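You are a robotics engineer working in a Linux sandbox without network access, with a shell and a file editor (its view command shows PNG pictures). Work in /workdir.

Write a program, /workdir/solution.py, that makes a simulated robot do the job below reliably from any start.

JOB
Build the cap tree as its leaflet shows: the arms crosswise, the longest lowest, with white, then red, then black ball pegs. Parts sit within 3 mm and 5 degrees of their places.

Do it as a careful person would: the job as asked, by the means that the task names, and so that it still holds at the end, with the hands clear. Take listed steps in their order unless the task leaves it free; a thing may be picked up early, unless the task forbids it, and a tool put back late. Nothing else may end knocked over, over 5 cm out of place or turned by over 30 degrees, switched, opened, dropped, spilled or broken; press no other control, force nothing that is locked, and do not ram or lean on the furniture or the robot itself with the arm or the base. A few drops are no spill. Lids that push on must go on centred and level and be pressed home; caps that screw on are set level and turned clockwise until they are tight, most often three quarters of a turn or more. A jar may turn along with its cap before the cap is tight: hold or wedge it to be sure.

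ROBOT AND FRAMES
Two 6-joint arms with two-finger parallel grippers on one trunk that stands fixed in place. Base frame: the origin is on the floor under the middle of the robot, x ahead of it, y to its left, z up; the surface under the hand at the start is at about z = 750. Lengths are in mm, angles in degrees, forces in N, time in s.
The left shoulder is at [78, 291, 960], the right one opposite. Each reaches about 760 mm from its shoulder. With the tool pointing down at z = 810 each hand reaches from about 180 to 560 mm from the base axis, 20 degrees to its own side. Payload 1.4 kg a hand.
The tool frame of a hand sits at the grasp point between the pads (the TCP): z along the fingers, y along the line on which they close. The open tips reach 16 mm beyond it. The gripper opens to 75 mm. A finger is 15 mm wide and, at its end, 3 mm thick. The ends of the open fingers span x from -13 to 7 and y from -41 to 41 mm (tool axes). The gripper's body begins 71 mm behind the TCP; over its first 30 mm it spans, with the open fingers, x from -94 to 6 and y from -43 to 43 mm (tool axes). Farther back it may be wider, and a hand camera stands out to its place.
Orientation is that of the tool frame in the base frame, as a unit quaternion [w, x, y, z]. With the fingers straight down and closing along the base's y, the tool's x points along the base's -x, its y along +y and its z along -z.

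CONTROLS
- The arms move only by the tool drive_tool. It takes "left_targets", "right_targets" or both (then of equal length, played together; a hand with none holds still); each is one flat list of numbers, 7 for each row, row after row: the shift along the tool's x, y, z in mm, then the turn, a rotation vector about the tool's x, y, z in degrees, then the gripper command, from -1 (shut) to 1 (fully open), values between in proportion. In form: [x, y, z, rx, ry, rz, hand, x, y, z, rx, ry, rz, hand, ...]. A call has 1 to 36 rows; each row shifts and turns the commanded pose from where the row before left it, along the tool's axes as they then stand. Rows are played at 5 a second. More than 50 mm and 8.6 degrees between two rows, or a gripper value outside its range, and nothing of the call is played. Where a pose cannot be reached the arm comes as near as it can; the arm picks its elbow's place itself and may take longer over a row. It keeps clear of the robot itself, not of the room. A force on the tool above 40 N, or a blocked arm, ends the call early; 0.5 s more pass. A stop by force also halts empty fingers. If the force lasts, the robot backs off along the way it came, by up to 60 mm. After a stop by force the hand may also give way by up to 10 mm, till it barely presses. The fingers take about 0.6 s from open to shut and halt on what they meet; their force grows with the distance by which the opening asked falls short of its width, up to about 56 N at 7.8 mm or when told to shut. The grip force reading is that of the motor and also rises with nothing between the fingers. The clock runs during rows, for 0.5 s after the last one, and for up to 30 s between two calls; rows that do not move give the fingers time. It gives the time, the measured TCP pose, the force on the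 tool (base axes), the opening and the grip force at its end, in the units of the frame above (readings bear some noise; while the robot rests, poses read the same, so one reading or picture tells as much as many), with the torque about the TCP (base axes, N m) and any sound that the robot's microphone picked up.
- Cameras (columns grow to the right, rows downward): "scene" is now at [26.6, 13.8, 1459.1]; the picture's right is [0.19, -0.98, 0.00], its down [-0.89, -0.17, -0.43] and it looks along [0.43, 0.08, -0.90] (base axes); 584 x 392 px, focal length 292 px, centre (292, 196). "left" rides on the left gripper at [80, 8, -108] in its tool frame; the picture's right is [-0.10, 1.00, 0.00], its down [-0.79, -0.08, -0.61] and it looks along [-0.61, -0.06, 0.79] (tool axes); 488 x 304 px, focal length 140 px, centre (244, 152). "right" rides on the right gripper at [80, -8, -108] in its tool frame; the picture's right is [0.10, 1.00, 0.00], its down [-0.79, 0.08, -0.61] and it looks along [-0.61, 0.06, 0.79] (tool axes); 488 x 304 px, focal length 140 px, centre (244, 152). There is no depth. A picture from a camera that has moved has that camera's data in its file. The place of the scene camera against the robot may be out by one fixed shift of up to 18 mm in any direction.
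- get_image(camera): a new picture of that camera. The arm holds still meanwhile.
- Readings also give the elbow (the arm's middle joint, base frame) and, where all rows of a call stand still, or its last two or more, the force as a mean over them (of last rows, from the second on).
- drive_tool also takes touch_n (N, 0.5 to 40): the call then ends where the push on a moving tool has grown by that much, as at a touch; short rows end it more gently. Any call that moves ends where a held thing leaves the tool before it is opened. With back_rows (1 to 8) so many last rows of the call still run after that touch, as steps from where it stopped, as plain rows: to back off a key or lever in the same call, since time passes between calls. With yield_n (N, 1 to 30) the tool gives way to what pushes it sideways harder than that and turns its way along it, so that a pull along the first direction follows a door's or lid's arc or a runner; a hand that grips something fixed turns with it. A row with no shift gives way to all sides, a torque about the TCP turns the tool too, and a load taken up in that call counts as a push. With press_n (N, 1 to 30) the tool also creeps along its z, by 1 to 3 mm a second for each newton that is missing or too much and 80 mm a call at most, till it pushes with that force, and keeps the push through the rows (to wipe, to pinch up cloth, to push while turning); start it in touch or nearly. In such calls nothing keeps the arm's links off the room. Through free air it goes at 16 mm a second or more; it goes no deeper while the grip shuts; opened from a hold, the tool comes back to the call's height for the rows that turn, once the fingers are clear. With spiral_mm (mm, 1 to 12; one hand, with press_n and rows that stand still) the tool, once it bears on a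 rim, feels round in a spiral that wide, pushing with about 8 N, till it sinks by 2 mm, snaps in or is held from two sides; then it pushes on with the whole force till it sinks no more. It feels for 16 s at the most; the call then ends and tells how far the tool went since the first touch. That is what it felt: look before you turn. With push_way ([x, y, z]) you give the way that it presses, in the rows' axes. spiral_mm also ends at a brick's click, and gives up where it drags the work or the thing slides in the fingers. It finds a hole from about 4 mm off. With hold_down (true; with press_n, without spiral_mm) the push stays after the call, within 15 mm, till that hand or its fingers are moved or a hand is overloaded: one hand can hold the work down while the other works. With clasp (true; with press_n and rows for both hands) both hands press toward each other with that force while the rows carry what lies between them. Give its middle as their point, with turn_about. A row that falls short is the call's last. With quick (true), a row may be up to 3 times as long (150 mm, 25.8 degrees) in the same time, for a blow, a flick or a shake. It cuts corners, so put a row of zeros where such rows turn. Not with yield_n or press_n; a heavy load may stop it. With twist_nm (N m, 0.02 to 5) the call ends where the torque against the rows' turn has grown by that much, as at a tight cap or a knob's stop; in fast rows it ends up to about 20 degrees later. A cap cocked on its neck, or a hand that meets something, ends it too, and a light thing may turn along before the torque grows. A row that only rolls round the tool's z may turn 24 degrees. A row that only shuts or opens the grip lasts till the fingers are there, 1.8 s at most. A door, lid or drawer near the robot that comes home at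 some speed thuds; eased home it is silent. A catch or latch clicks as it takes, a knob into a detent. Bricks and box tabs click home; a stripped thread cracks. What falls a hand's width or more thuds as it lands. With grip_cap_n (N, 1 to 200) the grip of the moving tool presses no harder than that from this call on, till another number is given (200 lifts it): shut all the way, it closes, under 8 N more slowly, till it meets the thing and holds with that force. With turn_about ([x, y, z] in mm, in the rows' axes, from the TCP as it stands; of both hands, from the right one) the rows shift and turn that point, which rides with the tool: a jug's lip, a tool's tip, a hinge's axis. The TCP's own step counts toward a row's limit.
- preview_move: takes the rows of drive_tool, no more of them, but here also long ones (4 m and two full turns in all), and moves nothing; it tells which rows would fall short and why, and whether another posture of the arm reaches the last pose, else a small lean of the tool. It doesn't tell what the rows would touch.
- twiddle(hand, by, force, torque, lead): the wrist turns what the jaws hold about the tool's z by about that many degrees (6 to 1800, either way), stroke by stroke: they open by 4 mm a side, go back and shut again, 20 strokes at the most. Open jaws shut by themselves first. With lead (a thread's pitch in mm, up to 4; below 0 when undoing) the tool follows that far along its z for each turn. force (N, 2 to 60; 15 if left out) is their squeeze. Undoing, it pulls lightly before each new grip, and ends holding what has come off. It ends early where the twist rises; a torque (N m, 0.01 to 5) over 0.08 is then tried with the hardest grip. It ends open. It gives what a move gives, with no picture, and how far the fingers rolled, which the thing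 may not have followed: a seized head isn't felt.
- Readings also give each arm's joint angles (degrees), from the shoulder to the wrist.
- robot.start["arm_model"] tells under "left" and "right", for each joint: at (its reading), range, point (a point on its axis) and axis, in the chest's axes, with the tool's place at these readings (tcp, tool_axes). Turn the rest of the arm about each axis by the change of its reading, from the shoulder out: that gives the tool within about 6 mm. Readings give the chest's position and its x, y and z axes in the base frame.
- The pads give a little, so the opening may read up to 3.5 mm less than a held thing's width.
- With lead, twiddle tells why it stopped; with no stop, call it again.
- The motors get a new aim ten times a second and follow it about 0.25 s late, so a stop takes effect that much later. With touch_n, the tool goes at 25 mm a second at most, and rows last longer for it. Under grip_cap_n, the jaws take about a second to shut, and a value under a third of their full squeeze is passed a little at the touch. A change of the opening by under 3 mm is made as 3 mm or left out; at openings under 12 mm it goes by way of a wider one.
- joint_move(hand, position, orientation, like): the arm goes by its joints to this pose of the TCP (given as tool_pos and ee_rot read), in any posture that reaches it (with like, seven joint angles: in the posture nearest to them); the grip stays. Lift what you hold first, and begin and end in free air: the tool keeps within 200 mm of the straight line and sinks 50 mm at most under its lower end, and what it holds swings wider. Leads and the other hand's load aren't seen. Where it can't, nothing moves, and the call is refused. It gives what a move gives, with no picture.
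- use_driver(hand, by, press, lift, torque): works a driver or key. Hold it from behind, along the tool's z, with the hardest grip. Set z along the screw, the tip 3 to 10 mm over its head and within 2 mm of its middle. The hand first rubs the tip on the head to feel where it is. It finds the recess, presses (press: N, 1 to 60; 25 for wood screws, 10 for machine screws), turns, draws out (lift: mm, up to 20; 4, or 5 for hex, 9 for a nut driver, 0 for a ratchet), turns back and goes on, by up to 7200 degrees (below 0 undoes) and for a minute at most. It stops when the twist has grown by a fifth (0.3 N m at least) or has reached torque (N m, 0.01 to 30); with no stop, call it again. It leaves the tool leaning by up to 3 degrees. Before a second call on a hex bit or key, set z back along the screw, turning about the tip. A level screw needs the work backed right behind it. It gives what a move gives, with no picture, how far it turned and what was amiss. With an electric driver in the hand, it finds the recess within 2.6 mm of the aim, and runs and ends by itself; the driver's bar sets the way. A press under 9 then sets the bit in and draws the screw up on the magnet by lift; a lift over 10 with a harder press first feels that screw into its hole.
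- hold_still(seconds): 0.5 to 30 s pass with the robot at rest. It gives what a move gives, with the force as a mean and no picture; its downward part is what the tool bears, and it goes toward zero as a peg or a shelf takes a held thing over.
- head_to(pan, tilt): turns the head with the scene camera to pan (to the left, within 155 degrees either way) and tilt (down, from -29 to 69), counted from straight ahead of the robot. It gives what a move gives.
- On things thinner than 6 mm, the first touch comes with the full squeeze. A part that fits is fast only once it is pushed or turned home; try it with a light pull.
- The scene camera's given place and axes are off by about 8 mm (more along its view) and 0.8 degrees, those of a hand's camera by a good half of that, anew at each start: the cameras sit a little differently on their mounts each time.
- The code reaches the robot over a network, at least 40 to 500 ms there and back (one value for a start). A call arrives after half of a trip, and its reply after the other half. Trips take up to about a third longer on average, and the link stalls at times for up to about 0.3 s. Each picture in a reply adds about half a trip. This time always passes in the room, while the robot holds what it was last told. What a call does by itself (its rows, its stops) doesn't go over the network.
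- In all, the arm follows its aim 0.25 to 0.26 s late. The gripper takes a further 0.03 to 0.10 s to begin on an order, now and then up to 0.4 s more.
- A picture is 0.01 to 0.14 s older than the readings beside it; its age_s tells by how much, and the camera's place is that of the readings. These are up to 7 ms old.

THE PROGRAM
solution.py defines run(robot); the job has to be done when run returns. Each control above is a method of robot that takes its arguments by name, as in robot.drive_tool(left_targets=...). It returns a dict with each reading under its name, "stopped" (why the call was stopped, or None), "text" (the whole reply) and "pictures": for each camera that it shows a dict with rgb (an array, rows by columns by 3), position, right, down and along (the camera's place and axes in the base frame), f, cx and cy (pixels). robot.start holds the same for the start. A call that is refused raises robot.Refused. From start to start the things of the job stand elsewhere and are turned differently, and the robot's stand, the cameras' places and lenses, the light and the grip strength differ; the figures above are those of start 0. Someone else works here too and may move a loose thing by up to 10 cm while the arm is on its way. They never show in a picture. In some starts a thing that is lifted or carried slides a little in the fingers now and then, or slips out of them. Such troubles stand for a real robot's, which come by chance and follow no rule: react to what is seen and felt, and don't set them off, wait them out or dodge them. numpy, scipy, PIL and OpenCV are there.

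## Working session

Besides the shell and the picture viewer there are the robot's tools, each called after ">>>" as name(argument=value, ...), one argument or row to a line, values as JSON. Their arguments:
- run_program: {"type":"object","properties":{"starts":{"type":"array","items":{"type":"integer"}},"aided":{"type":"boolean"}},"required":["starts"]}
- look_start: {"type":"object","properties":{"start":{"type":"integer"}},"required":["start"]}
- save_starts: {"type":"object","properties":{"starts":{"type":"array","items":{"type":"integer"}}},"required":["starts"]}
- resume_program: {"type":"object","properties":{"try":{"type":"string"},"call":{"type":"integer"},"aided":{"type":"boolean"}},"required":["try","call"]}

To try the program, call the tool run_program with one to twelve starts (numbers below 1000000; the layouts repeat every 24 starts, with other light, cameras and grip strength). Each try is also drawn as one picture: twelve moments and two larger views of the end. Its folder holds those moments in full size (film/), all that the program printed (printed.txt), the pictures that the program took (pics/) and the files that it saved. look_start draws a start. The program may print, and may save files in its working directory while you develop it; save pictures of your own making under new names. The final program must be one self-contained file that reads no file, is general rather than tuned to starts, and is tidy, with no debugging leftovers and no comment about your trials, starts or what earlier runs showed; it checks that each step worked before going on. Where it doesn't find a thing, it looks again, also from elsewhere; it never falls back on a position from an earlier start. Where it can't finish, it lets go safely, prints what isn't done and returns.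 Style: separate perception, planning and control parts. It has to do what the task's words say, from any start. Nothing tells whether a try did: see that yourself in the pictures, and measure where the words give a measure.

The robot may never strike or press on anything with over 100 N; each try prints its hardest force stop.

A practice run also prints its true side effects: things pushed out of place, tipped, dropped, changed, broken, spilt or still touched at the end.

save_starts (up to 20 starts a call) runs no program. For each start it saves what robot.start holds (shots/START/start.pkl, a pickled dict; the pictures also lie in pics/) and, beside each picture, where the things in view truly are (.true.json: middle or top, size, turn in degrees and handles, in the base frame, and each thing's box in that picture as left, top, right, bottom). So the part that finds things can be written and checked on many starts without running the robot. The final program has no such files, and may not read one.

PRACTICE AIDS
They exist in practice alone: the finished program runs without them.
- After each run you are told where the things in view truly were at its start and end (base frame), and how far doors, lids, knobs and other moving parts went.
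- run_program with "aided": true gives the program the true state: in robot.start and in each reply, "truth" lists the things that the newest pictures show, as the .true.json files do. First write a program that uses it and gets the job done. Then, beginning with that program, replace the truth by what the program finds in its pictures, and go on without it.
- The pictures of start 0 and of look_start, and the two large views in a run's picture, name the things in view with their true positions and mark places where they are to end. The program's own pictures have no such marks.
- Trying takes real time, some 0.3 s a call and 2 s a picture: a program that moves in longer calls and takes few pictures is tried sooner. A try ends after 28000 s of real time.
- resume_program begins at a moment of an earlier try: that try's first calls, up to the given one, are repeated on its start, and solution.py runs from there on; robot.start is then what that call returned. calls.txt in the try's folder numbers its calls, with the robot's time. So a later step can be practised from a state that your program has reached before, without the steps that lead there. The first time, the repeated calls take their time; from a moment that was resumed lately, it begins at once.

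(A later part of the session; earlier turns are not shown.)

>>> run_program(
  starts=[18,29,22,2,16,14,23,10,17,15],
  aided=true,
)

```text
start 18: the program ran to its end; ended at 829 s after 579 calls; force stops 0; side effects: none; picture: runs/021_start18/film.png
truly, at the start (base frame, mm): tree foot middle [296.0, 96.0, 819.0], turned 98.0 degrees; long arm middle [365.0, 330.0, 765.0], turned 0.0 degrees; ball peg middle [251.0, -181.0, 788.0], turned 63.0 degrees; ball peg middle [412.0, -183.0, 788.0], turned 97.0 degrees; trunk block middle [487.0, 201.0, 810.0], turned 88.0 degrees; medium arm middle [365.0, 395.0, 765.0], turned 0.0 degrees; ball peg middle [384.0, -45.0, 790.0], turned -90.0 degrees; ball peg middle [203.0, -42.0, 788.0], turned 19.0 degrees; trunk block middle [346.0, -185.0, 810.0], turned 72.0 degrees; short arm middle [365.0, 265.0, 765.0], turned 0.0 degrees; ball peg middle [384.0, -120.0, 790.0], turned -90.0 degrees; ball peg middle [487.0, -67.0, 788.0], turned -116.0 degrees; tree top middle [478.0, -141.0, 796.0], turned -114.0 degrees; cap tree board middle [365.0, 120.0, 761.0], turned -90.0 degrees; cap brush middle [459.0, -328.0, 766.0], turned -62.0 degrees; cap tree leaflet middle [690.0, 194.0, 883.0], turned -84.0 degrees
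truly, at the end (base frame, mm): tree foot middle [296.0, 96.0, 819.0], turned 98.0 degrees; long arm middle [296.0, 96.0, 855.0], turned -83.0 degrees; ball peg middle [278.0, 239.0, 879.0], turned -163.0 degrees; ball peg middle [314.0, -47.0, 879.0], turned 76.0 degrees; trunk block middle [296.0, 96.0, 914.0], turned 97.0 degrees; medium arm middle [296.0, 95.0, 941.0], turned 7.0 degrees; ball peg middle [409.0, 110.0, 965.0], turned -132.0 degrees; ball peg middle [183.0, 81.0, 965.0], turned -72.0 degrees; trunk block middle [296.0, 96.0, 1000.0], turned 96.0 degrees; short arm middle [296.0, 95.0, 1027.0], turned 95.0 degrees; ball peg middle [290.0, 179.0, 1051.0], turned -157.0 degrees; ball peg middle [303.0, 12.0, 1051.0], turned -30.0 degrees; tree top middle [296.0, 95.0, 1072.0], turned -84.0 degrees; lint roller roll middle [472.0, -507.0, 776.0], turned to 0.0 degrees (shut 0.0, open 360.0); cap brush middle [459.0, -328.0, 766.0], turned -62.0 degrees; lint roller middle [465.0, -558.0, 776.0], turned 82.0 degrees
truly, parts that move: lint roller roll turns from 0 (shut) to 360 (open) degrees: 0 at the start, 0 to 0 on the way, 0 at the end
Trouble: the long arm does not sit right.
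Misplaced: the fingers missed the long arm.
The cap tree is built.
pics 147 t 1262

start 29: the program ran to its end; ended at 901 s after 586 calls; force stops 0; side effects: none; picture: runs/021_start29/film.png
truly, at the start (base frame, mm): tree foot middle [340.0, 63.0, 819.0], turned 91.0 degrees; long arm middle [362.0, 280.0, 765.0], turned 0.0 degrees; ball peg middle [238.0, -95.0, 790.0], turned -90.0 degrees; ball peg middle [376.0, -369.0, 766.0], turned -149.0 degrees; trunk block middle [578.0, -76.0, 767.0], turned 27.0 degrees; medium arm middle [388.0, 432.0, 757.0], turned 4.0 degrees; ball peg middle [382.0, -95.0, 790.0], turned -90.0 degrees; ball peg middle [217.0, -229.0, 788.0], turned 114.0 degrees; trunk block middle [277.0, -234.0, 810.0], turned -8.0 degrees; short arm middle [362.0, 215.0, 765.0], turned 0.0 degrees; ball peg middle [459.0, -101.0, 788.0], turned 115.0 degrees; ball peg middle [310.0, -95.0, 790.0], turned -90.0 degrees; tree top middle [447.0, -197.0, 796.0], turned 62.0 degrees; cap tree board middle [363.0, 70.0, 761.0], turned -90.0 degrees; cap brush middle [459.0, -378.0, 766.0], turned -62.0 degrees
truly, at the end (base frame, mm): tree foot middle [340.0, 63.0, 819.0], turned 92.0 degrees; long arm middle [340.0, 63.0, 855.0], turned 1.0 degrees; ball peg middle [484.0, 65.0, 879.0], turned 26.0 degrees; ball peg middle [196.0, 61.0, 879.0], turned -158.0 degrees; trunk block middle [340.0, 63.0, 1000.0], turned 92.0 degrees; medium arm middle [340.0, 63.0, 941.0], turned -88.0 degrees; ball peg middle [336.0, 177.0, 965.0], turned -155.0 degrees; ball peg middle [344.0, -51.0, 965.0], turned 28.0 degrees; trunk block middle [340.0, 63.0, 914.0], turned -88.0 degrees; short arm middle [340.0, 64.0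, 1027.0], turned 2.0 degrees; ball peg middle [257.0, 61.0, 1051.0], turned 137.0 degrees; ball peg middle [425.0, 66.0, 1051.0], turned -135.0 degrees; tree top middle [341.0, 63.0, 1072.0], turned 92.0 degrees; box lid middle [513.0, 558.0, 850.0], turned -88.0 degrees; cap brush middle [461.0, -380.0, 766.0], turned -66.0 degrees; lint roller roll middle [472.0, -557.0, 776.0], turned to 0.0 degrees (shut 0.0, open 360.0)
truly, parts that move: lint roller roll turns from 0 (shut) to 360 (open) degrees: 0 at the start, 0 to 0 on the way, 0 at the end
Trouble: the medium arm is not seen in the hand.
Misplaced: the block did not stay where it was put.
The cap tree is built.
pics 152 t 1328

start 22: the program ran to its end; ended at 905 s after 576 calls; force stops 0; side effects: none; picture: runs/021_start22/film.png
truly, at the start (base frame, mm): tree foot middle [435.0, 54.0, 819.0], turned 161.0 degrees; long arm middle [465.0, 280.0, 765.0], turned 0.0 degrees; ball peg middle [340.0, -95.0, 790.0], turned -90.0 degrees; ball peg middle [412.0, -170.0, 790.0], turned -90.0 degrees; trunk block middle [686.0, 102.0, 788.0], turned 23.0 degrees; medium arm middle [465.0, 345.0, 765.0], turned 0.0 degrees; ball peg middle [706.0, -177.0, 766.0], turned 74.0 degrees; ball peg middle [319.0, -220.0, 788.0], turned 55.0 degrees; trunk block middle [609.0, -106.0, 810.0], turned -163.0 degrees; short arm middle [465.0, 215.0, 765.0], turned 0.0 degrees; ball peg middle [415.0, -229.0, 788.0], turned -176.0 degrees; ball peg middle [468.0, -266.0, 766.0], turned 89.0 degrees; tree top middle [575.0, -278.0, 772.0], turned 175.0 degrees; cap tree board middle [465.0, 70.0, 761.0], turned -90.0 degrees; lint roller roll middle [572.0, -557.0, 776.0], turned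 to 0.0 degrees (shut 0.0, open 360.0); cap brush middle [560.0, -382.0, 766.0], turned -61.0 degrees
truly, at the end (base frame, mm): tree foot middle [435.0, 54.0, 819.0], turned 161.0 degrees; long arm middle [435.0, 54.0, 855.0], turned -110.0 degrees; ball peg middle [483.0, 190.0, 879.0], turned 179.0 degrees; ball peg middle [387.0, -82.0, 879.0], turned -102.0 degrees; trunk block middle [435.0, 54.0, 1000.0], turned -21.0 degrees; medium arm middle [435.0, 54.0, 941.0], turned -19.0 degrees; ball peg middle [543.0, 18.0, 965.0], turned -80.0 degrees; ball peg middle [327.0, 90.0, 965.0], turned 50.0 degrees; trunk block middle [435.0, 54.0, 914.0], turned -110.0 degrees; short arm middle [435.0, 53.0, 1027.0], turned 69.0 degrees; ball peg middle [465.0, 132.0, 1051.0], turned 174.0 degrees; ball peg middle [405.0, -25.0, 1051.0], turned -118.0 degrees; tree top middle [435.0, 54.0, 1072.0], turned -111.0 degrees; cap brush middle [559.0, -386.0, 766.0], turned -58.0 degrees; box lid middle [613.0, 558.0, 850.0], turned -88.0 degrees; lint roller roll middle [572.0, -557.0, 776.0], turned to 0.0 degrees (shut 0.0, open 360.0)
truly, parts that move: lint roller roll turns from 0 (shut) to 360 (open) degrees: 0 at the start, 0 to 0 on the way, 0 at the end
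The cap tree is built.
pics 146 t 1335

start 2: the program ran to its end; ended at 1408 s after 790 calls; force stops 0; side effects: none; picture: runs/021_start2/film.png
truly, at the start (base frame, mm): tree foot middle [487.0, 66.0, 819.0], turned -91.0 degrees; long arm middle [471.0, 276.0, 765.0], turned -1.0 degrees; ball peg middle [286.0, -246.0, 780.0], turned -98.0 degrees; ball peg middle [585.0, -137.0, 788.0], turned 58.0 degrees; trunk block middle [632.0, 96.0, 810.0], turned 142.0 degrees; medium arm middle [472.0, 341.0, 765.0], turned -1.0 degrees; ball peg middle [484.0, -99.0, 790.0], turned -91.0 degrees; ball peg middle [339.0, -172.0, 790.0], turned -91.0 degrees; trunk block middle [421.0, -319.0, 767.0], turned -174.0 degrees; short arm middle [470.0, 211.0, 765.0], turned -1.0 degrees; ball peg middle [524.0, -192.0, 788.0], turned 178.0 degrees; ball peg middle [368.0, -257.0, 780.0], turned 74.0 degrees; tree top middle [597.0, -231.0, 796.0], turned 133.0 degrees; cap tree board middle [467.0, 66.0, 761.0], turned -91.0 degrees; lint roller roll middle [572.0, -557.0, 776.0], turned to 0.0 degrees (shut 0.0, open 360.0); cap brush middle [559.0, -378.0, 766.0], turned -62.0 degrees
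truly, at the end (base frame, mm): tree foot middle [488.0, 66.0, 819.0], turned -91.0 degrees; long arm middle [488.0, 65.0, 855.0], turned -1.0 degrees; ball peg middle [632.0, 62.0, 879.0], turned -18.0 degrees; ball peg middle [344.0, 68.0, 879.0], turned 39.0 degrees; trunk block middle [488.0, 66.0, 1000.0], turned 180.0 degrees; medium arm middle [488.0, 66.0, 941.0], turned -91.0 degrees; ball peg middle [486.0, -48.0, 965.0], turned -88.0 degrees; ball peg middle [491.0, 179.0, 965.0], turned -12.0 degrees; trunk block middle [488.0, 66.0, 914.0], turned -91.0 degrees; short arm middle [487.0, 66.0, 1027.0], turned -1.0 degrees; ball peg middle [572.0, 64.0, 1051.0], turned 161.0 degrees; ball peg middle [403.0, 68.0, 1051.0], turned -172.0 degrees; tree top middle [487.0, 66.0, 1072.0], turned -91.0 degrees; cap brush middle [559.0, -378.0, 766.0], turned -62.0 degrees; box lid middle [613.0, 558.0, 850.0], turned -88.0 degrees; lint roller roll middle [572.0, -557.0, 776.0], turned to 0.0 degrees (shut 0.0, open 360.0)
truly, parts that move: lint roller roll turns from 0 (shut) to 360 (open) degrees: 0 at the start, 0 to 0 on the way, 0 at the end
Misplaced: the tree is not where it was.
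Misplaced: the tree is not where it was.
Misplaced: the short arm is not where it was.
Misplaced: no way to bring the top to its place.
Misplaced: no way to bring the top to its place.
Misplaced: no way to bring the top to its place.
Misplaced: no way to bring the top to its place.
Misplaced: no way to bring the black peg to its place.
Misplaced: not found: white peg.
The cap tree is built.
pics 216 t 1815

start 16: the program ran to its end; ended at 740 s after 529 calls; force stops 0; side effects: none; picture: runs/021_start16/film.png
truly, at the start (base frame, mm): tree foot middle [394.0, -12.0, 819.0], turned -91.0 degrees; long arm middle [415.0, 230.0, 765.0], turned 0.0 degrees; ball peg middle [290.0, -145.0, 790.0], turned -90.0 degrees; ball peg middle [380.0, -297.0, 780.0], turned -103.0 degrees; trunk block middle [569.0, 74.0, 810.0], turned -147.0 degrees; medium arm middle [415.0, 295.0, 765.0], turned 0.0 degrees; ball peg middle [564.0, -218.0, 788.0], turned -134.0 degrees; ball peg middle [433.0, -440.0, 766.0], turned -119.0 degrees; trunk block middle [507.0, -159.0, 810.0], turned 83.0 degrees; short arm middle [415.0, 165.0, 765.0], turned 0.0 degrees; ball peg middle [434.0, -220.0, 790.0], turned -90.0 degrees; ball peg middle [362.0, -145.0, 790.0], turned -90.0 degrees; tree top middle [317.0, -340.0, 772.0], turned -161.0 degrees; cap tree board middle [415.0, 20.0, 761.0], turned -90.0 degrees; cap brush middle [509.0, -428.0, 766.0], turned -62.0 degrees
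truly, at the end (base frame, mm): tree foot middle [394.0, -12.0, 819.0], turned -91.0 degrees; long arm middle [394.0, -12.0, 855.0], turned -1.0 degrees; ball peg middle [538.0, -14.0, 879.0], turned -138.0 degrees; ball peg middle [250.0, -10.0, 879.0], turned -54.0 degrees; trunk block middle [394.0, -12.0, 1000.0], turned 178.0 degrees; medium arm middle [394.0, -12.0, 941.0], turned -94.0 degrees; ball peg middle [386.0, -126.0, 965.0], turned -151.0 degrees; ball peg middle [402.0, 102.0, 965.0], turned -149.0 degrees; trunk block middle [394.0, -12.0, 914.0], turned 87.0 degrees; short arm middle [394.0, -12.0, 1027.0], turned -2.0 degrees; ball peg middle [310.0, -9.0, 1051.0], turned -57.0 degrees; ball peg middle [478.0, -15.0, 1051.0], turned -86.0 degrees; tree top middle [394.0, -12.0, 1072.0], turned -92.0 degrees; box lid middle [563.0, 508.0, 850.0], turned -88.0 degrees; cap brush middle [513.0, -431.0, 766.0], turned -64.0 degrees; baseball cap middle [572.0, 514.0, 799.0], its own corners [[423.0, 580.0, 765.0], [433.0, 430.0, 763.0], [643.0, 438.0, 765.0], [700.0, 607.0, 812.0]], 68% lying open
truly, parts that move: lint roller roll turns from 0 (shut) to 360 (open) degrees: 0 at the start, 0 to 0 on the way, 0 at the end
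Misplaced: the short arm slipped out of the fingers.
The cap tree is built.
pics 138 t 1119

start 14: the program ran to its end; ended at 1367 s after 983 calls; force stops 0; side effects: none; picture: runs/021_start14/film.png
truly, at the start (base frame, mm): tree foot middle [519.0, 78.0, 819.0], turned 91.0 degrees; long arm middle [463.0, 285.0, 765.0], turned 1.0 degrees; ball peg middle [344.0, -92.0, 790.0], turned -89.0 degrees; ball peg middle [417.0, -166.0, 790.0], turned -89.0 degrees; trunk block middle [689.0, 109.0, 793.0], turned -95.0 degrees; medium arm middle [450.0, 378.0, 765.0], turned 13.0 degrees; ball peg middle [424.0, -241.0, 780.0], turned -48.0 degrees; ball peg middle [314.0, -224.0, 788.0], turned 30.0 degrees; trunk block middle [567.0, -104.0, 810.0], turned -53.0 degrees; short arm middle [464.0, 220.0, 765.0], turned 1.0 degrees; ball peg middle [513.0, -241.0, 780.0], turned 96.0 degrees; ball peg middle [416.0, -91.0, 790.0], turned -89.0 degrees; tree top middle [575.0, -276.0, 772.0], turned 62.0 degrees; box lid middle [613.0, 558.0, 850.0], turned -88.0 degrees; lint roller roll middle [572.0, -557.0, 776.0], turned to 0.0 degrees (shut 0.0, open 360.0); cap brush middle [559.0, -378.0, 766.0], turned -62.0 degrees
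truly, at the end (base frame, mm): tree foot middle [519.0, 78.0, 819.0], turned 91.0 degrees; long arm middle [519.0, 78.0, 855.0], turned 1.0 degrees; ball peg middle [663.0, 79.0, 879.0], turned -64.0 degrees; ball peg middle [375.0, 76.0, 879.0], turned -30.0 degrees; trunk block middle [520.0, 78.0, 1000.0], turned -88.0 degrees; medium arm middle [519.0, 78.0, 941.0], turned -91.0 degrees; ball peg middle [518.0, -36.0, 965.0], turned -106.0 degrees; ball peg middle [522.0, 192.0, 965.0], turned 133.0 degrees; trunk block middle [519.0, 78.0, 914.0], turned -89.0 degrees; short arm middle [519.0, 78.0, 1027.0], turned 3.0 degrees; ball peg middle [603.0, 82.0, 1051.0], turned -165.0 degrees; ball peg middle [436.0, 73.0, 1051.0], turned -101.0 degrees; tree top middle [519.0, 78.0, 1072.0], turned -177.0 degrees; cap brush middle [559.0, -378.0, 766.0], turned -62.0 degrees; lint roller roll middle [572.0, -557.0, 776.0], turned to 0.0 degrees (shut 0.0, open 360.0); box lid middle [613.0, 558.0, 850.0], turned -88.0 degrees
truly, parts that move: lint roller roll turns from 0 (shut) to 360 (open) degrees: 0 at the start, 0 to 0 on the way, 0 at the end
Trouble: the left hand met something.
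Misplaced: the block is not where it was.
Trouble: no free way for the right arm.
Trouble: the black peg does not go into its seat.
Trouble: the left hand does not reach that far.
Trouble: the left hand does not reach that far.
The cap tree is built.
pics 230 t 1915

start 23: the program ran to its end; ended at 925 s after 541 calls; force stops 0; side effects: none; picture: runs/021_start23/film.png
truly, at the start (base frame, mm): tree foot middle [363.0, 56.0, 819.0], turned -16.0 degrees; long arm middle [415.0, 280.0, 765.0], turned 0.0 degrees; ball peg middle [290.0, -95.0, 790.0], turned -90.0 degrees; ball peg middle [443.0, -248.0, 780.0], turned -153.0 degrees; trunk block middle [584.0, 21.0, 810.0], turned 172.0 degrees; medium arm middle [388.0, 370.0, 765.0], turned -19.0 degrees; ball peg middle [434.0, -95.0, 790.0], turned -90.0 degrees; ball peg middle [286.0, -217.0, 788.0], turned 116.0 degrees; trunk block middle [540.0, -130.0, 810.0], turned -90.0 degrees; short arm middle [415.0, 215.0, 765.0], turned 0.0 degrees; ball peg middle [488.0, -112.0, 788.0], turned -99.0 degrees; ball peg middle [362.0, -95.0, 790.0], turned -90.0 degrees; tree top middle [540.0, -205.0, 796.0], turned -90.0 degrees; cap tree board middle [415.0, 70.0, 761.0], turned -90.0 degrees; cap brush middle [509.0, -378.0, 766.0], turned -62.0 degrees
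truly, at the end (base frame, mm): tree foot middle [363.0, 56.0, 819.0], turned -16.0 degrees; long arm middle [363.0, 56.0, 855.0], turned -15.0 degrees; ball peg middle [502.0, 17.0, 879.0], turned -93.0 degrees; ball peg middle [224.0, 94.0, 879.0], turned 150.0 degrees; trunk block middle [363.0, 56.0, 1000.0], turned -16.0 degrees; medium arm middle [363.0, 56.0, 941.0], turned -106.0 degrees; ball peg middle [332.0, -54.0, 965.0], turned -68.0 degrees; ball peg middle [393.0, 166.0, 965.0], turned -141.0 degrees; trunk block middle [363.0, 56.0, 914.0], turned -16.0 degrees; short arm middle [363.0, 56.0, 1027.0], turned -16.0 degrees; ball peg middle [283.0, 79.0, 1051.0], turned -50.0 degrees; ball peg middle [444.0, 33.0, 1051.0], turned -118.0 degrees; tree top middle [363.0, 56.0, 1072.0], turned -15.0 degrees; cap brush middle [509.0, -378.0, 766.0], turned -62.0 degrees; box lid middle [563.0, 558.0, 850.0], turned -88.0 degrees; lint roller roll middle [522.0, -557.0, 776.0], turned to 0.0 degrees (shut 0.0, open 360.0)
truly, parts that move: lint roller roll turns from 0 (shut) to 360 (open) degrees: 0 at the start, 0 to 0 on the way, 0 at the end
Misplaced: the block slipped out of the fingers.
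The cap tree is built.
pics 138 t 1319

start 10: the program ran to its end; ended at 710 s after 504 calls; force stops 0; side effects: none; picture: runs/021_start10/film.png
truly, at the start (base frame, mm): tree foot middle [377.0, -58.0, 819.0], turned 3.0 degrees; long arm middle [418.0, 172.0, 765.0], turned 0.0 degrees; ball peg middle [246.0, -246.0, 788.0], turned -123.0 degrees; ball peg middle [361.0, -278.0, 790.0], turned -90.0 degrees; trunk block middle [573.0, 67.0, 810.0], turned -130.0 degrees; medium arm middle [337.0, 277.0, 764.0], turned -169.0 degrees; ball peg middle [434.0, -204.0, 790.0], turned -90.0 degrees; ball peg middle [298.0, -314.0, 788.0], turned -119.0 degrees; trunk block middle [358.0, -335.0, 810.0], turned -17.0 degrees; short arm middle [418.0, 107.0, 765.0], turned 0.0 degrees; ball peg middle [233.0, -314.0, 780.0], turned -102.0 degrees; ball peg middle [588.0, -456.0, 766.0], turned -130.0 degrees; tree top middle [548.0, -276.0, 796.0], turned -172.0 degrees; box lid middle [563.0, 458.0, 850.0], turned -88.0 degrees; cap tree board middle [416.0, -38.0, 761.0], turned -90.0 degrees; baseball cap middle [572.0, 464.0, 799.0], its own corners [[423.0, 530.0, 765.0], [433.0, 380.0, 763.0], [643.0, 388.0, 765.0], [700.0, 557.0, 812.0]], 68% lying open
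truly, at the end (base frame, mm): tree foot middle [377.0, -58.0, 819.0], turned 3.0 degrees; long arm middle [377.0, -58.0, 855.0], turned 3.0 degrees; ball peg middle [521.0, -51.0, 879.0], turned -177.0 degrees; ball peg middle [234.0, -65.0, 879.0], turned -43.0 degrees; trunk block middle [377.0, -58.0, 914.0], turned -177.0 degrees; medium arm middle [377.0, -58.0, 941.0], turned 93.0 degrees; ball peg middle [383.0, -172.0, 965.0], turned -165.0 degrees; ball peg middle [372.0, 56.0, 965.0], turned 4.0 degrees; trunk block middle [377.0, -58.0, 1000.0], turned 2.0 degrees; short arm middle [377.0, -58.0, 1027.0], turned 2.0 degrees; ball peg middle [293.0, -62.0, 1051.0], turned 29.0 degrees; ball peg middle [461.0, -55.0, 1051.0], turned 56.0 degrees; tree top middle [377.0, -58.0, 1072.0], turned -87.0 degrees; box lid middle [563.0, 458.0, 850.0], turned -88.0 degrees; baseball cap middle [572.0, 464.0, 799.0], its own corners [[423.0, 530.0, 765.0], [433.0, 380.0, 763.0], [643.0, 388.0, 765.0], [700.0, 557.0, 812.0]], 68% lying open; baseball cap middle [569.0, 464.0, 796.0], its own corners [[433.0, 536.0, 756.0], [439.0, 382.0, 756.0], [647.0, 403.0, 764.0], [648.0, 538.0, 766.0]], 70% lying open
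truly, parts that move: lint roller roll turns from 0 (shut) to 360 (open) degrees: 0 at the start, 0 to 0 on the way, 0 at the end
Trouble: the medium arm is hidden from the left camera.
The cap tree is built.
pics 128 t 1098

start 17: the program ran to its end; ended at 904 s after 574 calls; force stops 0; side effects: none; picture: runs/021_start17/film.png
truly, at the start (base frame, mm): tree foot middle [432.0, 2.0, 819.0], turned -96.0 degrees; long arm middle [467.0, 230.0, 765.0], turned 0.0 degrees; ball peg middle [505.0, -278.0, 788.0], turned -66.0 degrees; ball peg middle [391.0, -278.0, 788.0], turned 45.0 degrees; trunk block middle [681.0, 15.0, 796.0], turned 98.0 degrees; medium arm middle [516.0, 337.0, 764.0], turned -10.0 degrees; ball peg middle [487.0, -145.0, 790.0], turned -90.0 degrees; ball peg middle [287.0, -216.0, 780.0], turned 58.0 degrees; trunk block middle [576.0, -147.0, 810.0], turned -40.0 degrees; short arm middle [467.0, 165.0, 765.0], turned 0.0 degrees; ball peg middle [487.0, -220.0, 790.0], turned -90.0 degrees; ball peg middle [415.0, -145.0, 790.0], turned -90.0 degrees; tree top middle [569.0, -275.0, 796.0], turned 2.0 degrees; cap tree board middle [467.0, 20.0, 761.0], turned -90.0 degrees; box lid middle [613.0, 508.0, 850.0], turned -88.0 degrees; baseball cap middle [622.0, 514.0, 799.0], its own corners [[473.0, 580.0, 765.0], [483.0, 430.0, 763.0], [693.0, 438.0, 765.0], [750.0, 607.0, 812.0]], 68% lying open
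truly, at the end (base frame, mm): tree foot middle [432.0, 2.0, 819.0], turned -96.0 degrees; long arm middle [432.0, 2.0, 855.0], turned -6.0 degrees; ball peg middle [289.0, 15.0, 879.0], turned -55.0 degrees; ball peg middle [576.0, -12.0, 879.0], turned 4.0 degrees; trunk block middle [433.0, 1.0, 1000.0], turned 84.0 degrees; medium arm middle [432.0, 1.0, 941.0], turned 84.0 degrees; ball peg middle [421.0, -112.0, 965.0], turned -170.0 degrees; ball peg middle [444.0, 115.0, 965.0], turned 151.0 degrees; trunk block middle [432.0, 2.0, 914.0], turned -6.0 degrees; short arm middle [433.0, 1.0, 1027.0], turned -4.0 degrees; ball peg middle [349.0, 8.0, 1051.0], turned -132.0 degrees; ball peg middle [516.0, -5.0, 1051.0], turned -111.0 degrees; tree top middle [433.0, 2.0, 1072.0], turned -5.0 degrees; cap brush middle [559.0, -428.0, 766.0], turned -62.0 degrees; box lid middle [613.0, 508.0, 850.0], turned -88.0 degrees; baseball cap middle [622.0, 514.0, 799.0], its own corners [[473.0, 580.0, 765.0], [483.0, 430.0, 763.0], [693.0, 438.0, 765.0], [750.0, 607.0, 812.0]], 68% lying open
truly, parts that move: lint roller roll turns from 0 (shut) to 360 (open) degrees: 0 at the start, 0 to 0 on the way, 0 at the end
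Shifted: the block sits badly in the hand.
Misplaced: the block did not stay where it was put.
Trouble: the left arm met something on its way.
Trouble: the left arm met something on its way.
The cap tree is built.
pics 147 t 1341

start 15: the program ran to its end; ended at 982 s after 613 calls; force stops 0; side effects: none; picture: runs/021_start15/film.png
truly, at the start (base frame, mm): tree foot middle [435.0, 70.0, 819.0], turned -90.0 degrees; long arm middle [415.0, 280.0, 765.0], turned 0.0 degrees; ball peg middle [233.0, -233.0, 780.0], turned -97.0 degrees; ball peg middle [536.0, -162.0, 788.0], turned 2.0 degrees; trunk block middle [635.0, 84.0, 767.0], turned 143.0 degrees; medium arm middle [378.0, 358.0, 765.0], turned 178.0 degrees; ball peg middle [473.0, -125.0, 788.0], turned -141.0 degrees; ball peg middle [249.0, -141.0, 788.0], turned -62.0 degrees; trunk block middle [532.0, -106.0, 810.0], turned -178.0 degrees; short arm middle [415.0, 215.0, 765.0], turned 0.0 degrees; ball peg middle [344.0, -231.0, 788.0], turned -108.0 degrees; ball peg middle [438.0, -237.0, 788.0], turned -12.0 degrees; tree top middle [552.0, -280.0, 772.0], turned 69.0 degrees; cap tree board middle [415.0, 70.0, 761.0], turned -90.0 degrees; cap brush middle [509.0, -378.0, 766.0], turned -62.0 degrees
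truly, at the end (base frame, mm): tree foot middle [435.0, 70.0, 819.0], turned -90.0 degrees; long arm middle [435.0, 70.0, 855.0], turned 0.0 degrees; ball peg middle [579.0, 71.0, 879.0], turned -42.0 degrees; ball peg middle [291.0, 69.0, 879.0], turned 125.0 degrees; trunk block middle [435.0, 70.0, 1000.0], turned 90.0 degrees; medium arm middle [435.0, 70.0, 941.0], turned 91.0 degrees; ball peg middle [437.0, -44.0, 965.0], turned 125.0 degrees; ball peg middle [433.0, 184.0, 965.0], turned 15.0 degrees; trunk block middle [435.0, 70.0, 914.0], turned 90.0 degrees; short arm middle [435.0, 70.0, 1027.0], turned 0.0 degrees; ball peg middle [519.0, 71.0, 1051.0], turned -85.0 degrees; ball peg middle [351.0, 70.0, 1051.0], turned 92.0 degrees; tree top middle [435.0, 70.0, 1072.0], turned -179.0 degrees; cap brush middle [509.0, -378.0, 766.0], turned -62.0 degrees; box lid middle [563.0, 558.0, 850.0], turned -88.0 degrees; lint roller roll middle [522.0, -557.0, 776.0], turned to 0.0 degrees (shut 0.0, open 360.0)
truly, parts that move: lint roller roll turns from 0 (shut) to 360 (open) degrees: 0 at the start, 0 to 0 on the way, 0 at the end
Misplaced: the short arm slipped out of the fingers.
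Misplaced: the short arm slipped out of the fingers.
The cap tree is built.
pics 158 t 1384
```

```bash
cd /workdir && cat sm.py | head -40; python3 sm.py 021 2>&1 | cut -c1-260 | head -80
```

```text
"""sm.py RUN: one short digest for each start of a run"""
import sys,glob,re
for d in sorted(glob.glob('/workdir/runs/%s_*'%sys.argv[1])):
    L=open(d+'/log.txt').read().splitlines();out=[];n=0
    for l in L:
        if l.startswith('look'): n=l.split()[1]
        if l.startswith('MOVE'):
            m=re.match(r'MOVE (.*?) \[.*?\] (\w)\w+ cost (\S+) (\w+)',l);w=m[1].split();out.append('%s%s:%s%s%s'%(w[0][0],w[-1][0],m[2],m[3],'' if m[4]=='direct' else 'S'))
        elif l.startswith('MISS'): out.append('x')
        elif l.startswith('TROUBLE'): out.append('\n   [%s @%s]'%(l[8:],n))
        elif l.startswith('TRUE'): out.append('\n   '+l)
        elif l.startswith('   cross'): out.append('C')
        elif l.startswith('gone'): out.append('<%s @%s>'%(l,n))
        elif 'recapture' in l and l.endswith('True'): out.append('(re %s @%s)'%(' '.join(l.split()[1:3]),n))
    E=[[float(x) for x in re.findall(r'-?\d+\.\d*',l)] for l in L if l.startswith('END')]
    out=[o for i,o in enumerate(out) if not (o[:1]=="\n" and sum(p.split("@")[0]==o.split("@")[0] for p in out[:i])>1)]
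    print(d.split('/')[-1],' '.join(out),'| n=%d'%len(E),*(['worst %.1fmm %.1fdeg'%(max(sum(x*x for x in e[:3])**.5 for e in E),max(max(map(abs,e[3:6])) for e in E))] if E else []))
021_start10 la:l0.3 bb:l0.0 x wp:r0.0 wp:r0.1 ma:l1.0 
   [the medium arm is hidden from the left camera @44] ma:l3.6 bb:r0.0 (re block here @53) x rp:r1.6 rp:r0.1 sa:l4.9S sa:r0.9 tt:r0.1 bp:r5.9S bp:r1.9 x bp:r0.3 x 
   TRUE yaw -0.2/-0.0 -0.2/0.1 -0.6/-0.3 tilt 0 unmatched 0 foot 0.9 | n=12 worst 2.3mm 1.3deg
021_start14 bb:l11.3S la:l0.4 x bb:r3.6S bb:l0.1 wp:r0.0 wp:l2.3 x x 
   [the left hand met something @60] wp:l9.3S wp:l4.6 x ma:l2.9 bb:l1.7 
   [the block is not where it was @84] bb:l3.3 x x rp:r0.5 x x rp:l0.5 sa:l2.0 tt:r5.3S 
   [no free way for the right arm @134] tt:r4.8S tt:l1.2 bp:r14.4S bp:l9.3 x x x x x x x x x x x x x x 
   [the black peg does not go into its seat @184] bp:l16.0S bp:l12.4 
   [the left hand does not reach that far @191] 
   [the left hand does not reach that far @191] bp:l0.0S bp:r17.3S bp:r12.2 x x x x x x bp:l0.5 
   TRUE yaw -0.4/-0.2 -2.0/1.6 2.1/4.9 tilt 0 unmatched 0 foot -2.7 | n=12 worst 8.4mm 4.9deg
021_start15 bb:l26.2S la:l0.2 bb:r1.1 wp:l0.5 wp:r0.0 x ma:l0.7 bb:l1.7 x x x x x x x rp:l0.0 x rp:r0.0 sa:l1.9 
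   [the short arm slipped out of the fingers @103] sa:l4.5 
   [the short arm slipped out of the fingers @111] sa:l6.4 tt:r9.1S tt:r1.7 bp:r0.6 bp:l3.2 x 
   TRUE yaw 0.4/0.0 1.0/0.7 0.3/-0.3 tilt 0 unmatched 0 foot 1.4 | n=12 worst 2.5mm 1.3deg
021_start16 la:l0.2 bb:r0.0 wp:r0.0 x x x x x wp:r0.5 x ma:l0.5 bb:l0.1 rp:r0.0 rp:r0.8 x x x sa:l4.0 
   [the short arm slipped out of the fingers @99] sa:r2.7 tt:r0.6 bp:r3.7 bp:r0.2 
   TRUE yaw 0.2/0.3 -3.0/-3.0 -1.0/-0.7 tilt 0 unmatched 0 foot -0.3 | n=12 worst 6.5mm 3.0deg
021_start17 bb:r8.9S (re block here @13) 
   [the block sits badly in the hand @13] bb:r10.0S 
   [the block did not stay where it was put @16] la:l0.2 bb:r0.0 wp:r0.7 wp:r0.0 x x x x ma:l7.8S (re medium arm @66) ma:l1.0 
   [the left arm met something on its way @72] ma:l5.3S 
   [the left arm met something on its way @72] ma:l0.0S (re medium arm @73) ma:l3.9 bb:r5.0 rp:l0.0 x x rp:r0.8 sa:l4.5 tt:r0.5 bp:r0.3 x bp:r4.3 
   TRUE yaw 0.6/0.6 0.2/0.3 1.5/1.8 tilt 0 unmatched 0 foot -0.7 | n=12 worst 3.1mm 1.8deg
021_start18 rp:r4.6S la:l0.2 (re foot here @18) x x x x x 
   [the long arm does not sit right @32] la:r0.3 
   [the fingers missed the long arm @34] bb:l0.0 wp:l0.0 wp:r0.2 ma:l0.4 bb:l0.1 rp:r0.9 rp:r1.3 x x x x x sa:l5.3S sa:l1.2 tt:r0.5 bp:r0.1 bp:l2.1 x 
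   TRUE yaw -0.8/0.7 -0.7/1.2 -3.5/-1.8 tilt 0 unmatched 0 foot -2.1 | n=12 worst 3.0mm 1.8deg
021_start2 bb:l3.7S la:l3.8 bb:r1.7 x x wp:r0.0 wp:l1.7 x x x x x x ma:l7.3S ma:l2.2 
   [the tree is not where it was @74] ma:l7.6S ma:l4.1 
   [the tree is not where it was @86] ma:l8.6S ma:l5.0 x x x bb:l0.1 rp:r4.2 rp:l0.0 sa:l1.6 
   [the short arm is not where it was @138] sa:l4.5 
   [no way to bring the top to its place @151] 
   [no way to bring the top to its place @156] tt:r12.3S tt:l0.5 
   [no way to bring the black peg to its place @185] <gone white peg [632.7  87.6 891.7] @189> 
   [not found: white peg @191] bp:l9.2 x bp:r15.1 
   TRUE yaw -0.2/-0.2 -0.3/-0.6 -0.4/-0.5 tilt 0 unmatched 0 foot 2.1 | n=12 worst 2.3mm 1.4deg
021_start22 sa:l6.2S la:l0.8 bb:r0.1 wp:l0.0 x x x wp:r0.0 x ma:l0.4 bb:l18.8S bb:l2.6 rp:r9.0S rp:r0.0 x rp:r4.5 x x sa:r2.8 tt:r2.7 bp:r2.1 bp:l1.8 x 
   TRUE yaw -0.4/-0.3 0.6/1.3 -1.9/-1.5 tilt 0 unmatched 0 foot -0.5 | n=12 worst 3.9mm 2.2deg
021_start23 sa:l6.9S bb:l3.6S 
   [the block slipped out of the fingers @17] la:l0.3 bb:r0.0 wp:l0.0 wp:r0.0 x x ma:l0.7 bb:l1.8 rp:l0.1 rp:r0.6 sa:l1.2 x x x x x x tt:r0.5 bp:r0.3 bp:r1.7 
   TRUE yaw 0.5/0.4 0.1/0.1 tilt 0 unmatched 1 foot -1.6 | n=12 worst 2.8mm 2.1deg
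021_start29 sa:l4.6S la:l0.3 bb:r0.0 wp:l0.0 x x (re white peg @45) x x x x wp:r1.4 x ma:l20.8S ma:l7.5S 
   [the medium arm is not seen in the hand @70] ma:l3.9S ma:l0.3 x bb:r8.4S (re block here @86) 
   [the block did not stay where it was put @89] bb:r0.1 rp:r1.7 rp:r0.8 sa:l1.2 tt:r0.5 bp:r0.4 bp:r2.7 
   TRUE yaw -1.2/-1.3 0.0/-0.1 -0.3/-0.5 tilt 0 unmatched 0 foot 0.5 | n=12 worst 4.6mm 1.5deg
```

```bash
cd /workdir && cat src/n_job.py src/m_handling.py
```

```text
# =============================================================================
# The job
# =============================================================================

MOST_STEPS, MOST_TROUBLES = 70, 20


class Job:
    """Fills the tree's places one after another, and recovers from what goes wrong."""

    def __init__(self, robot):
        self.rig = Rig(robot)
        self.belief, self.scout = self.rig.belief, Scout(self.rig)
        self.places, self.fetched, self.handler, self.goal = [], Counter(), None, None
        self.unsure, self.checks, self.done = True, 0, False

    def build(self):
        troubles = 0
        for _ in range(MOST_STEPS):
            troubles += not self._attempt(self._step)
            if self.done or troubles > MOST_TROUBLES:
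                break

    def leave(self):
        """End with the hands empty and clear, and say how things stand."""
        for patient in (True, False, False):
            self._attempt(self._empty_hand, patient)
        for hand in SIDE:
            self._attempt(self.rig.park, hand)
        left = [place.name for place in self.places if not place.part] if self.places else PART_NAMES[1:]
        print("The cap tree is built." if self.done else "Not done: " + (", ".join(left) or "the last check") + ".")
        debug_end(self)  #DBG

    def _attempt(self, action, *arguments):
        """Run an action, and take note of its trouble. Returns whether it went well."""
        try:
            action(*arguments)
            return True
        except Exception as trouble:
            print(f"{type(trouble).__name__}: {trouble}.")
            debug_trace(trouble)  #DBG
            note("TROUBLE", trouble)  #DBG
            debug_state(self, "t%d" % _N[0])  #DBG
            self.unsure = self.unsure or type(trouble) not in (Trouble, Shifted)
            if self.handler and not isinstance(trouble, Shifted):
                self.rig.space.shunned.append((self.handler.hand, self.handler.target))
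                self.handler.failures += 1
            return False

    def _step(self):
        """Do the next thing that is needed."""
        if self.handler:
            return self._empty_hand(self.handler.failures < 2)
        if self.unsure or self.rig.lost() or self.scout.missing():
            self.scout.survey(self.places)
            self.unsure = False
            debug_state(self)  #DBG
        for place in self.places:
            if place.part not in self.belief.bodies:
                self.rig.tracker.adopt(place)
        if self.scout.missing():
            raise Misplaced("not found: " + ", ".join(self.scout.missing()))
        if self.places and all(place.part for place in self.places):
            return self._check_tree()
        return self._carry_out(*self._next_move())

    def _next_move(self):
        """The next move, and the place of the tree that it serves."""
        belief, space = self.belief, self.rig.space
        if any(place.part for place in self.places):
            plan = Rehearsal(belief, space, self.places)
        else:
            trees = (tree_places(belief.of_kind("foot")[0], heading) for heading in (0, 90))
            plan = min((Rehearsal(belief, space, places) for places in trees), key=lambda plan: plan.cost)
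            self.places = plan.places
        note("PLAN", " ".join("%s %.1f%s" % (p.name[0] + p.name.split()[-1][0], plan.costs[p], "E" * (plan.parts[p] in plan.early)) for p in plan.places))  #DBG
        for place in plan.places[1:]:
            body = plan.parts[place]
            if body in plan.early and self.fetched[body] < 2:
                move = self.rig.planner(body).fetch(place, HOPELESS, plan.planner(body, place))
                if move.body:
                    return move, place
        place = plan.places[0]
        planner = self.rig.planner(plan.parts[place])
        move = planner.direct(place) if self.fetched[planner.body] >= 3 else Move(HOPELESS)
        move = move if move.body else planner.bring(place)
        if not move.body:
            raise Misplaced(f"no way to bring the {place.name} to its place")
        return move, place

    def _carry_out(self, move, goal):
        debug_move(move, goal)  #DBG
        self.handler, self.goal = Handler(self.rig, move.hand, move.body, move.grips), goal
        if move.turn is None:
            self.handler.shove(move.grip, move.place)
        else:
            self.handler.pick(move.grip)
            self.fetched[move.body] += move.place is not goal
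            move = self._load_planner().direct(move.place)
            if not move.body:
                raise Shifted(f"the {goal.name} sits badly in the hand")
            self.handler.put(move.place, move.turn)
        self.handler = None

    def _load_planner(self):
        return self.rig.planner(self.handler.body, present_grip(self.handler.body, self.handler.grips))

    def _empty_hand(self, patient):
        """After trouble, get the hand clear and set down what it holds: if `patient`, where it serves later."""
        handler = self.handler
        if not handler:
            return
        handler.get_clear()
        if handler.holding:
            planner, move = self._load_planner(), Move(HOPELESS)
            if patient:
                move = planner.detour(self.goal, HOPELESS, self.rig.planner(handler.body))
            move = move if move.body else planner.set_down()
            if not move.body:
                raise Trouble(f"no place to set the {handler.body.name} down")
            debug_move(move, None)  #DBG
            handler.put(move.place, move.turn)
        self.handler = None

    def _check_tree(self):
        """With the hands clear, see that every part still sits in its place."""
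        self.scout.overview()
        gone = [place.name for place in self.places if self.rig.misses[place.part]]
        self.checks += 1
        if gone and self.checks < 3:
            raise Misplaced("not seen on the tree: " + ", ".join(gone))
        self.done = True


def run(robot):
    job = Job(robot)
    job.build()
    job.leave()
# =============================================================================
# Control: picking up, seating and letting go
# =============================================================================

PROBE_DEPTH, PUSH_LAG, RANGE_DOUBT = 6.0, 3.5, 4.0
TOUCH_FORCE = 4.5
# Where a part is tried when it does not go in: along the camera's sight, across it, and turned.
PECKS = [(0, 0, 0), (0, 0, 0), (0, 0, 0), (-1.8, 0, 0), (1.8, 0, 0), (0, 1.5, 2), (0, -1.5, -2),
         (0, 0, 0), (-3.3, 0, 0), (3.3, 0, 0), (1.8, 1.8, -2), (-1.8, -1.8, 2), (1.8, -1.8, 0), (-1.8, 1.8, 0)]


class Handler:
    """One hand at work on one body. `target` is the tool pose that it is working toward."""

    def __init__(self, rig, hand, body, grips):
        self.rig, self.belief, self.tracker = rig, rig.belief, rig.tracker
        self.hand, self.arm, self.body, self.grips = hand, rig.arms[hand], body, grips
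        self.target, self.engaged, self.failures = None, False, 0

    @property
    def holding(self):
        return self.body in self.belief.riders(self.hand)

    # ---- picking up

    def _reach(self, grip, look):
        """Bring the hand to this grip on the body; `look` is called at the halts on the way."""
        body = self.body

        def tool(share):
            T = body.T @ grip
            return shifted(T, share * self.grips.retreat(T, body.T))

        self.target = tool(0)
        self.arm.set_opening(self.grips.opening)
        self.rig.travel(self.hand, self.belief.joints_for(self.hand, tool(1)))
        for share, within in ((0.4, 1.5), (0, 0.5)):
            look()
            self.engaged = True
            self.arm.settle(tool(share), within)

    def shove(self, grip, place):
        """Push the body along the ground to the place, and see where it has got to."""
        arm, body = self.arm, self.body
        self._reach(grip, lambda: self.rig.look(self.hand))
        slack = spread((5, 6, 0.3), (0.3, 0.3, 4), body.T[:3, :3])
        way = place.T[:3, 3] - body.T[:3, 3]
        self.belief.displace(body, place.T, slack)
        arm.slide(shifted(arm.tool, way + PUSH_GAP * unit(way)), 5.0)
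        arm.slide(shifted(arm.tool, -PUSH_GAP * unit(way)))
        self.get_clear()
        self.tracker.recapture(self.rig.look(self.hand), body, 4 * slack)
        debug_body(self.rig, "shoved", body)  #DBG

    def pick(self, grip):
        """Take the body at this grip and lift it."""
        arm, body, planned = self.arm, self.body, self.body.T
        self._reach(grip, lambda: self._confirm(planned))
        self._close()
        arm.slide(shifted(arm.tool, lift_from(body.T) * Z))
        self.engaged = False
        view = self.rig.look(self.hand)
        self.tracker.recapture(view, body, self._slip(), 10)
        if not self.tracker.measure(view, body).found and not self.tracker.recapture(view, body, 9 * self._slip(), 80):
            raise Trouble(f"the {body.name} is not seen in the hand")
        debug_body(self.rig, "held", body)  #DBG

    def _confirm(self, planned):
        """Check with a picture that the body lies as it did when the grip was chosen."""
        body, view = self.body, self.rig.look(self.hand)
        slack = spread((35, 6, 1), (3, 1, 4), body.T[:3, :3]) if body.kind == "arm" else spread((7, 7, 1), (6, 6, 12))
        fit = self.tracker.match(view, body) if self.tracker.recapture(view, body, slack, 12) else view.fits[body]
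        debug_body(self.rig, "confirm q%.2f c%.2f" % (fit.quality, fit.colour), body)  #DBG
        if fit.pixels < 60 and not fit.found:
            raise Trouble(f"the {body.name} is hidden from the {self.hand} camera")
        if not fit.found or fit.quality < 0.5:
            self.belief.forget(body)
            raise Misplaced(f"the {body.name} is not where it was")
        if self.rig.lost():
            raise Misplaced("something has been moved")
        off = gap_between(planned, body.T, body.centre)
        if norm(off[:3]) > 8 or norm(off[3:]) > 12:
            raise Shifted(f"the {body.name} lies otherwise than thought")

    def _close(self):
        arm, body, belief = self.arm, self.body, self.belief
        arm.set_opening(0)
        if not WIDTH[body.kind] - 5 < arm.opening < self.grips.opening - JAW_ROOM + 4:
            belief.forget(body)
            raise Misplaced(f"the fingers missed the {body.name}")
        belief.attach(body, self.hand)
        belief.loosen(body, spread((0.4, 2, 0.4), (2, 1, 2), arm.tool[:3, :3]))
        if body.kind in ("arm", "block"):
            askew = np.degrees(np.arccos(min(np.abs(body.local[1, :3]).max(), 1)))
            belief.loosen(body, spread(askew / 10, askew / 2.5))

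    def _slip(self):
        """How the body can slide and turn between the pads."""
        rocking = 6 if self.body.kind in ("peg", "top") else 2
        return spread((4, 0.5, 4), (rocking, 8, rocking), self.arm.tool[:3, :3])

    def _watch(self, place):
        """Bring the belief about the held body and the one that takes it up to date."""
        tracker, body, view = self.tracker, self.body, self.rig.look(self.hand)
        if not tracker.recapture(view, body, self._slip(), 4):
            fit = tracker.match(view, body)
            note("   in hand q%.2f c%.2f" % (fit.quality, fit.colour), fit.twist, fit.strayed)  #DBG
            if fit.strayed:
                tracker.measure(view, body, fit)
            if not fit.found and not tracker.recapture(view, body, 9 * self._slip(), 80) and place.depth:
                raise Trouble(f"the {body.name} is not seen in the hand")
        debug_seat(self.rig, place, body)  #DBG
        return view

    # ---- setting down

    def put(self, place, turn):
        """Set the held body at the place, turned there by `turn`, and let go of it."""
        def tool(height, aside=np.zeros(6)):
            seat = place.seat
            return twist(aside, seat[:3, 3]) @ shifted(seat @ turn, height * Z) @ inv(self.body.local)

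        self.target = tool(0)
        above = np.array([tool(place.depth + height) for height in (45, 34, 24, HOVER)])
        postures = self.belief.joints_for(self.hand, above)
        room = self.rig.room(self.hand).clearance(postures) + np.minimum(joint_margin(postures), 6) * 3
        self.rig.travel(self.hand, postures[room.argmax()])
        self._find_base(place, self._watch(place))
        self.engaged = True
        self.arm.settle(tool(place.depth + 11), 2)
        self._watch(place)
        aside = self._enter(place, tool) if place.depth else np.zeros(6)
        self._lower(place, lambda height: tool(height, aside / 2))
        if place.depth and self._height(place) > place.depth - PROBE_DEPTH:
            raise Trouble(f"the {self.body.name} sticks at the mouth of its seat")
        self._release(place)

    def _find_base(self, place, view):
        """Make sure that the tree stands where it is believed to."""
        foot = place.support
        if foot.kind == "foot":
            self.tracker.recapture(view, foot, spread((8, 8, 0.3), (0.1, 0.1, 6)), 6)
            fits = [self.tracker.match(view, body) for body in self.belief.family(foot)]
            if sum(fit.size * fit.found for fit in fits) < 0.5 * sum(fit.size for fit in fits):
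                raise Misplaced("the tree is not where it was")

    def _sight(self, place):
        return unit(place.mouth - self.belief.frame(("camera", self.hand))[:3, 3])

    def _height(self, place):
        return place.offset(self.body, place.seat)[2]

    def _enter(self, place, tool):
        """Start the body into its seat. Returns the twist aside at which it went in."""
        arm, ahead = self.arm, unit(self._sight(place) * [1, 1, 0])
        for along, across, yaw in PECKS:
            aside = np.r_[along * ahead + across * np.cross(Z, ahead), 0, 0, yaw]
            arm.settle(tool(place.depth + 4, aside), 0.8)
            self._watch(place)
            arm.settle(tool(place.depth + 3, aside), 0.35, 4)
            debug_seat(self.rig, place, self.body, arm.reply, "ready")  #DBG
            if self._probe(place, tool(place.depth - PROBE_DEPTH, aside)):
                return aside
            note("MISS", self.body.name, along, across, yaw)  #DBG
            self._learn_from_rim(place)
            debug_seat(self.rig, place, self.body, None, "rim")  #DBG
            arm.push(shifted(arm.tool, (PROBE_DEPTH + 3) * Z), 4)
            self._allow_for_touch(place)
            self._let_rest(place)
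        raise Trouble(f"the {self.body.name} does not go into its seat")

    def _probe(self, place, T):
        """Feel down toward T. Returns whether the body has gone into its seat."""
        arm, free = self.arm, self.arm.upthrust
        for _ in range(3):
            arm.push(T, 2.5)
            blocked = arm.upthrust > free + TOUCH_FORCE
            if blocked or self._height(place) < place.depth - PROBE_DEPTH + 2:
                break
        debug_seat(self.rig, place, self.body, arm.reply, "probe")  #DBG
        self._allow_for_touch(place)
        self._watch(place)
        return self._height(place) < place.depth - PROBE_DEPTH * (0.75 if blocked else 0.5)

    def _learn_from_rim(self, place):
        """A body that has missed rests on the rim of its seat. That tells its range better than the camera does."""
        belief, doubt = self.belief, np.r_[RANGE_DOUBT * self._sight(place), 0, 0, 0]
        belief.loosen(self.body, np.outer(doubt, doubt))
        H = belief.between(self.body, place.base, place.mouth)[0][2:3]
        belief.settle(H, [place.depth - self._height(place)], [0.7])

    def _allow_for_touch(self, place):
        """A touch may tip a loose arm and shift the foot a little."""
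        if place.base.kind == "arm":
            self.belief.loosen(place.base, spread(0.2, (0.5, 2.5, 0.7), place.base.T[:3, :3]))
        if place.support.kind == "foot":
            self.belief.loosen(place.support, spread((0.3, 0.3, 0.02), (0.03, 0.03, 0.15)))

    def _let_rest(self, place):
        """Once the touch is over, a tipped arm lies flat again."""
        if place.base.kind == "arm":
            self.tracker.rest_in_seat(place.bearer)

    def _lower(self, place, tool):
        """Go down till the body rests."""
        for _ in range(12):
            target = max(self._height(place) - 7, -0.5)
            stopped = self.arm.push(tool(target), 2.5)
            note("   lower", target, self._height(place))  #DBG
            if stopped or target < 0 or self._height(place) > target + PUSH_LAG:
                break
        self.arm.ease_off()

    def _release(self, place):
        body, belief = self.body, self.belief
        debug_seat(self.rig, place, body, self.arm.reply, "down")  #DBG
        belief.attach(body, None)
        belief.loosen(body, spread(1.2, 1.5) if place.depth else spread(2.5, 5))
        self._allow_for_touch(place)
        self.get_clear()
        self._let_rest(place)
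        view = self.rig.look(self.hand)
        self.tracker.recapture(view, body, spread(5, 7), 6)
        debug_seat(self.rig, place, body, None, "after")  #DBG
        if not self.tracker.match(view, body).found:
            belief.forget(body)
            raise Misplaced(f"the {body.name} did not stay where it was put")
        if place.support.kind == "board":
            self.tracker.rest_on_ground(body)
        elif not self.tracker.adopt(place):
            raise Trouble(f"the {body.name} does not sit right")

    def get_clear(self):
        """Draw the hand away from its work: straight up with a load, else opened and as far as there is room."""
        if not self.engaged:
            return
        if not self.holding:
            self.arm.set_opening(self.grips.opening)
        T = self.arm.tool
        way = Z * 35 if self.holding else self.grips.retreat(T, np.eye(4))
        ends = np.array([shifted(T, share * way) for share in (1, 0.8, 0.6, 0.4)])
        postures = self.belief.joints_for(self.hand, ends)
        self.engaged = False
        self.arm.slide(ends[np.minimum(self.rig.room(self.hand).clearance(postures), 6).argmax()])
```

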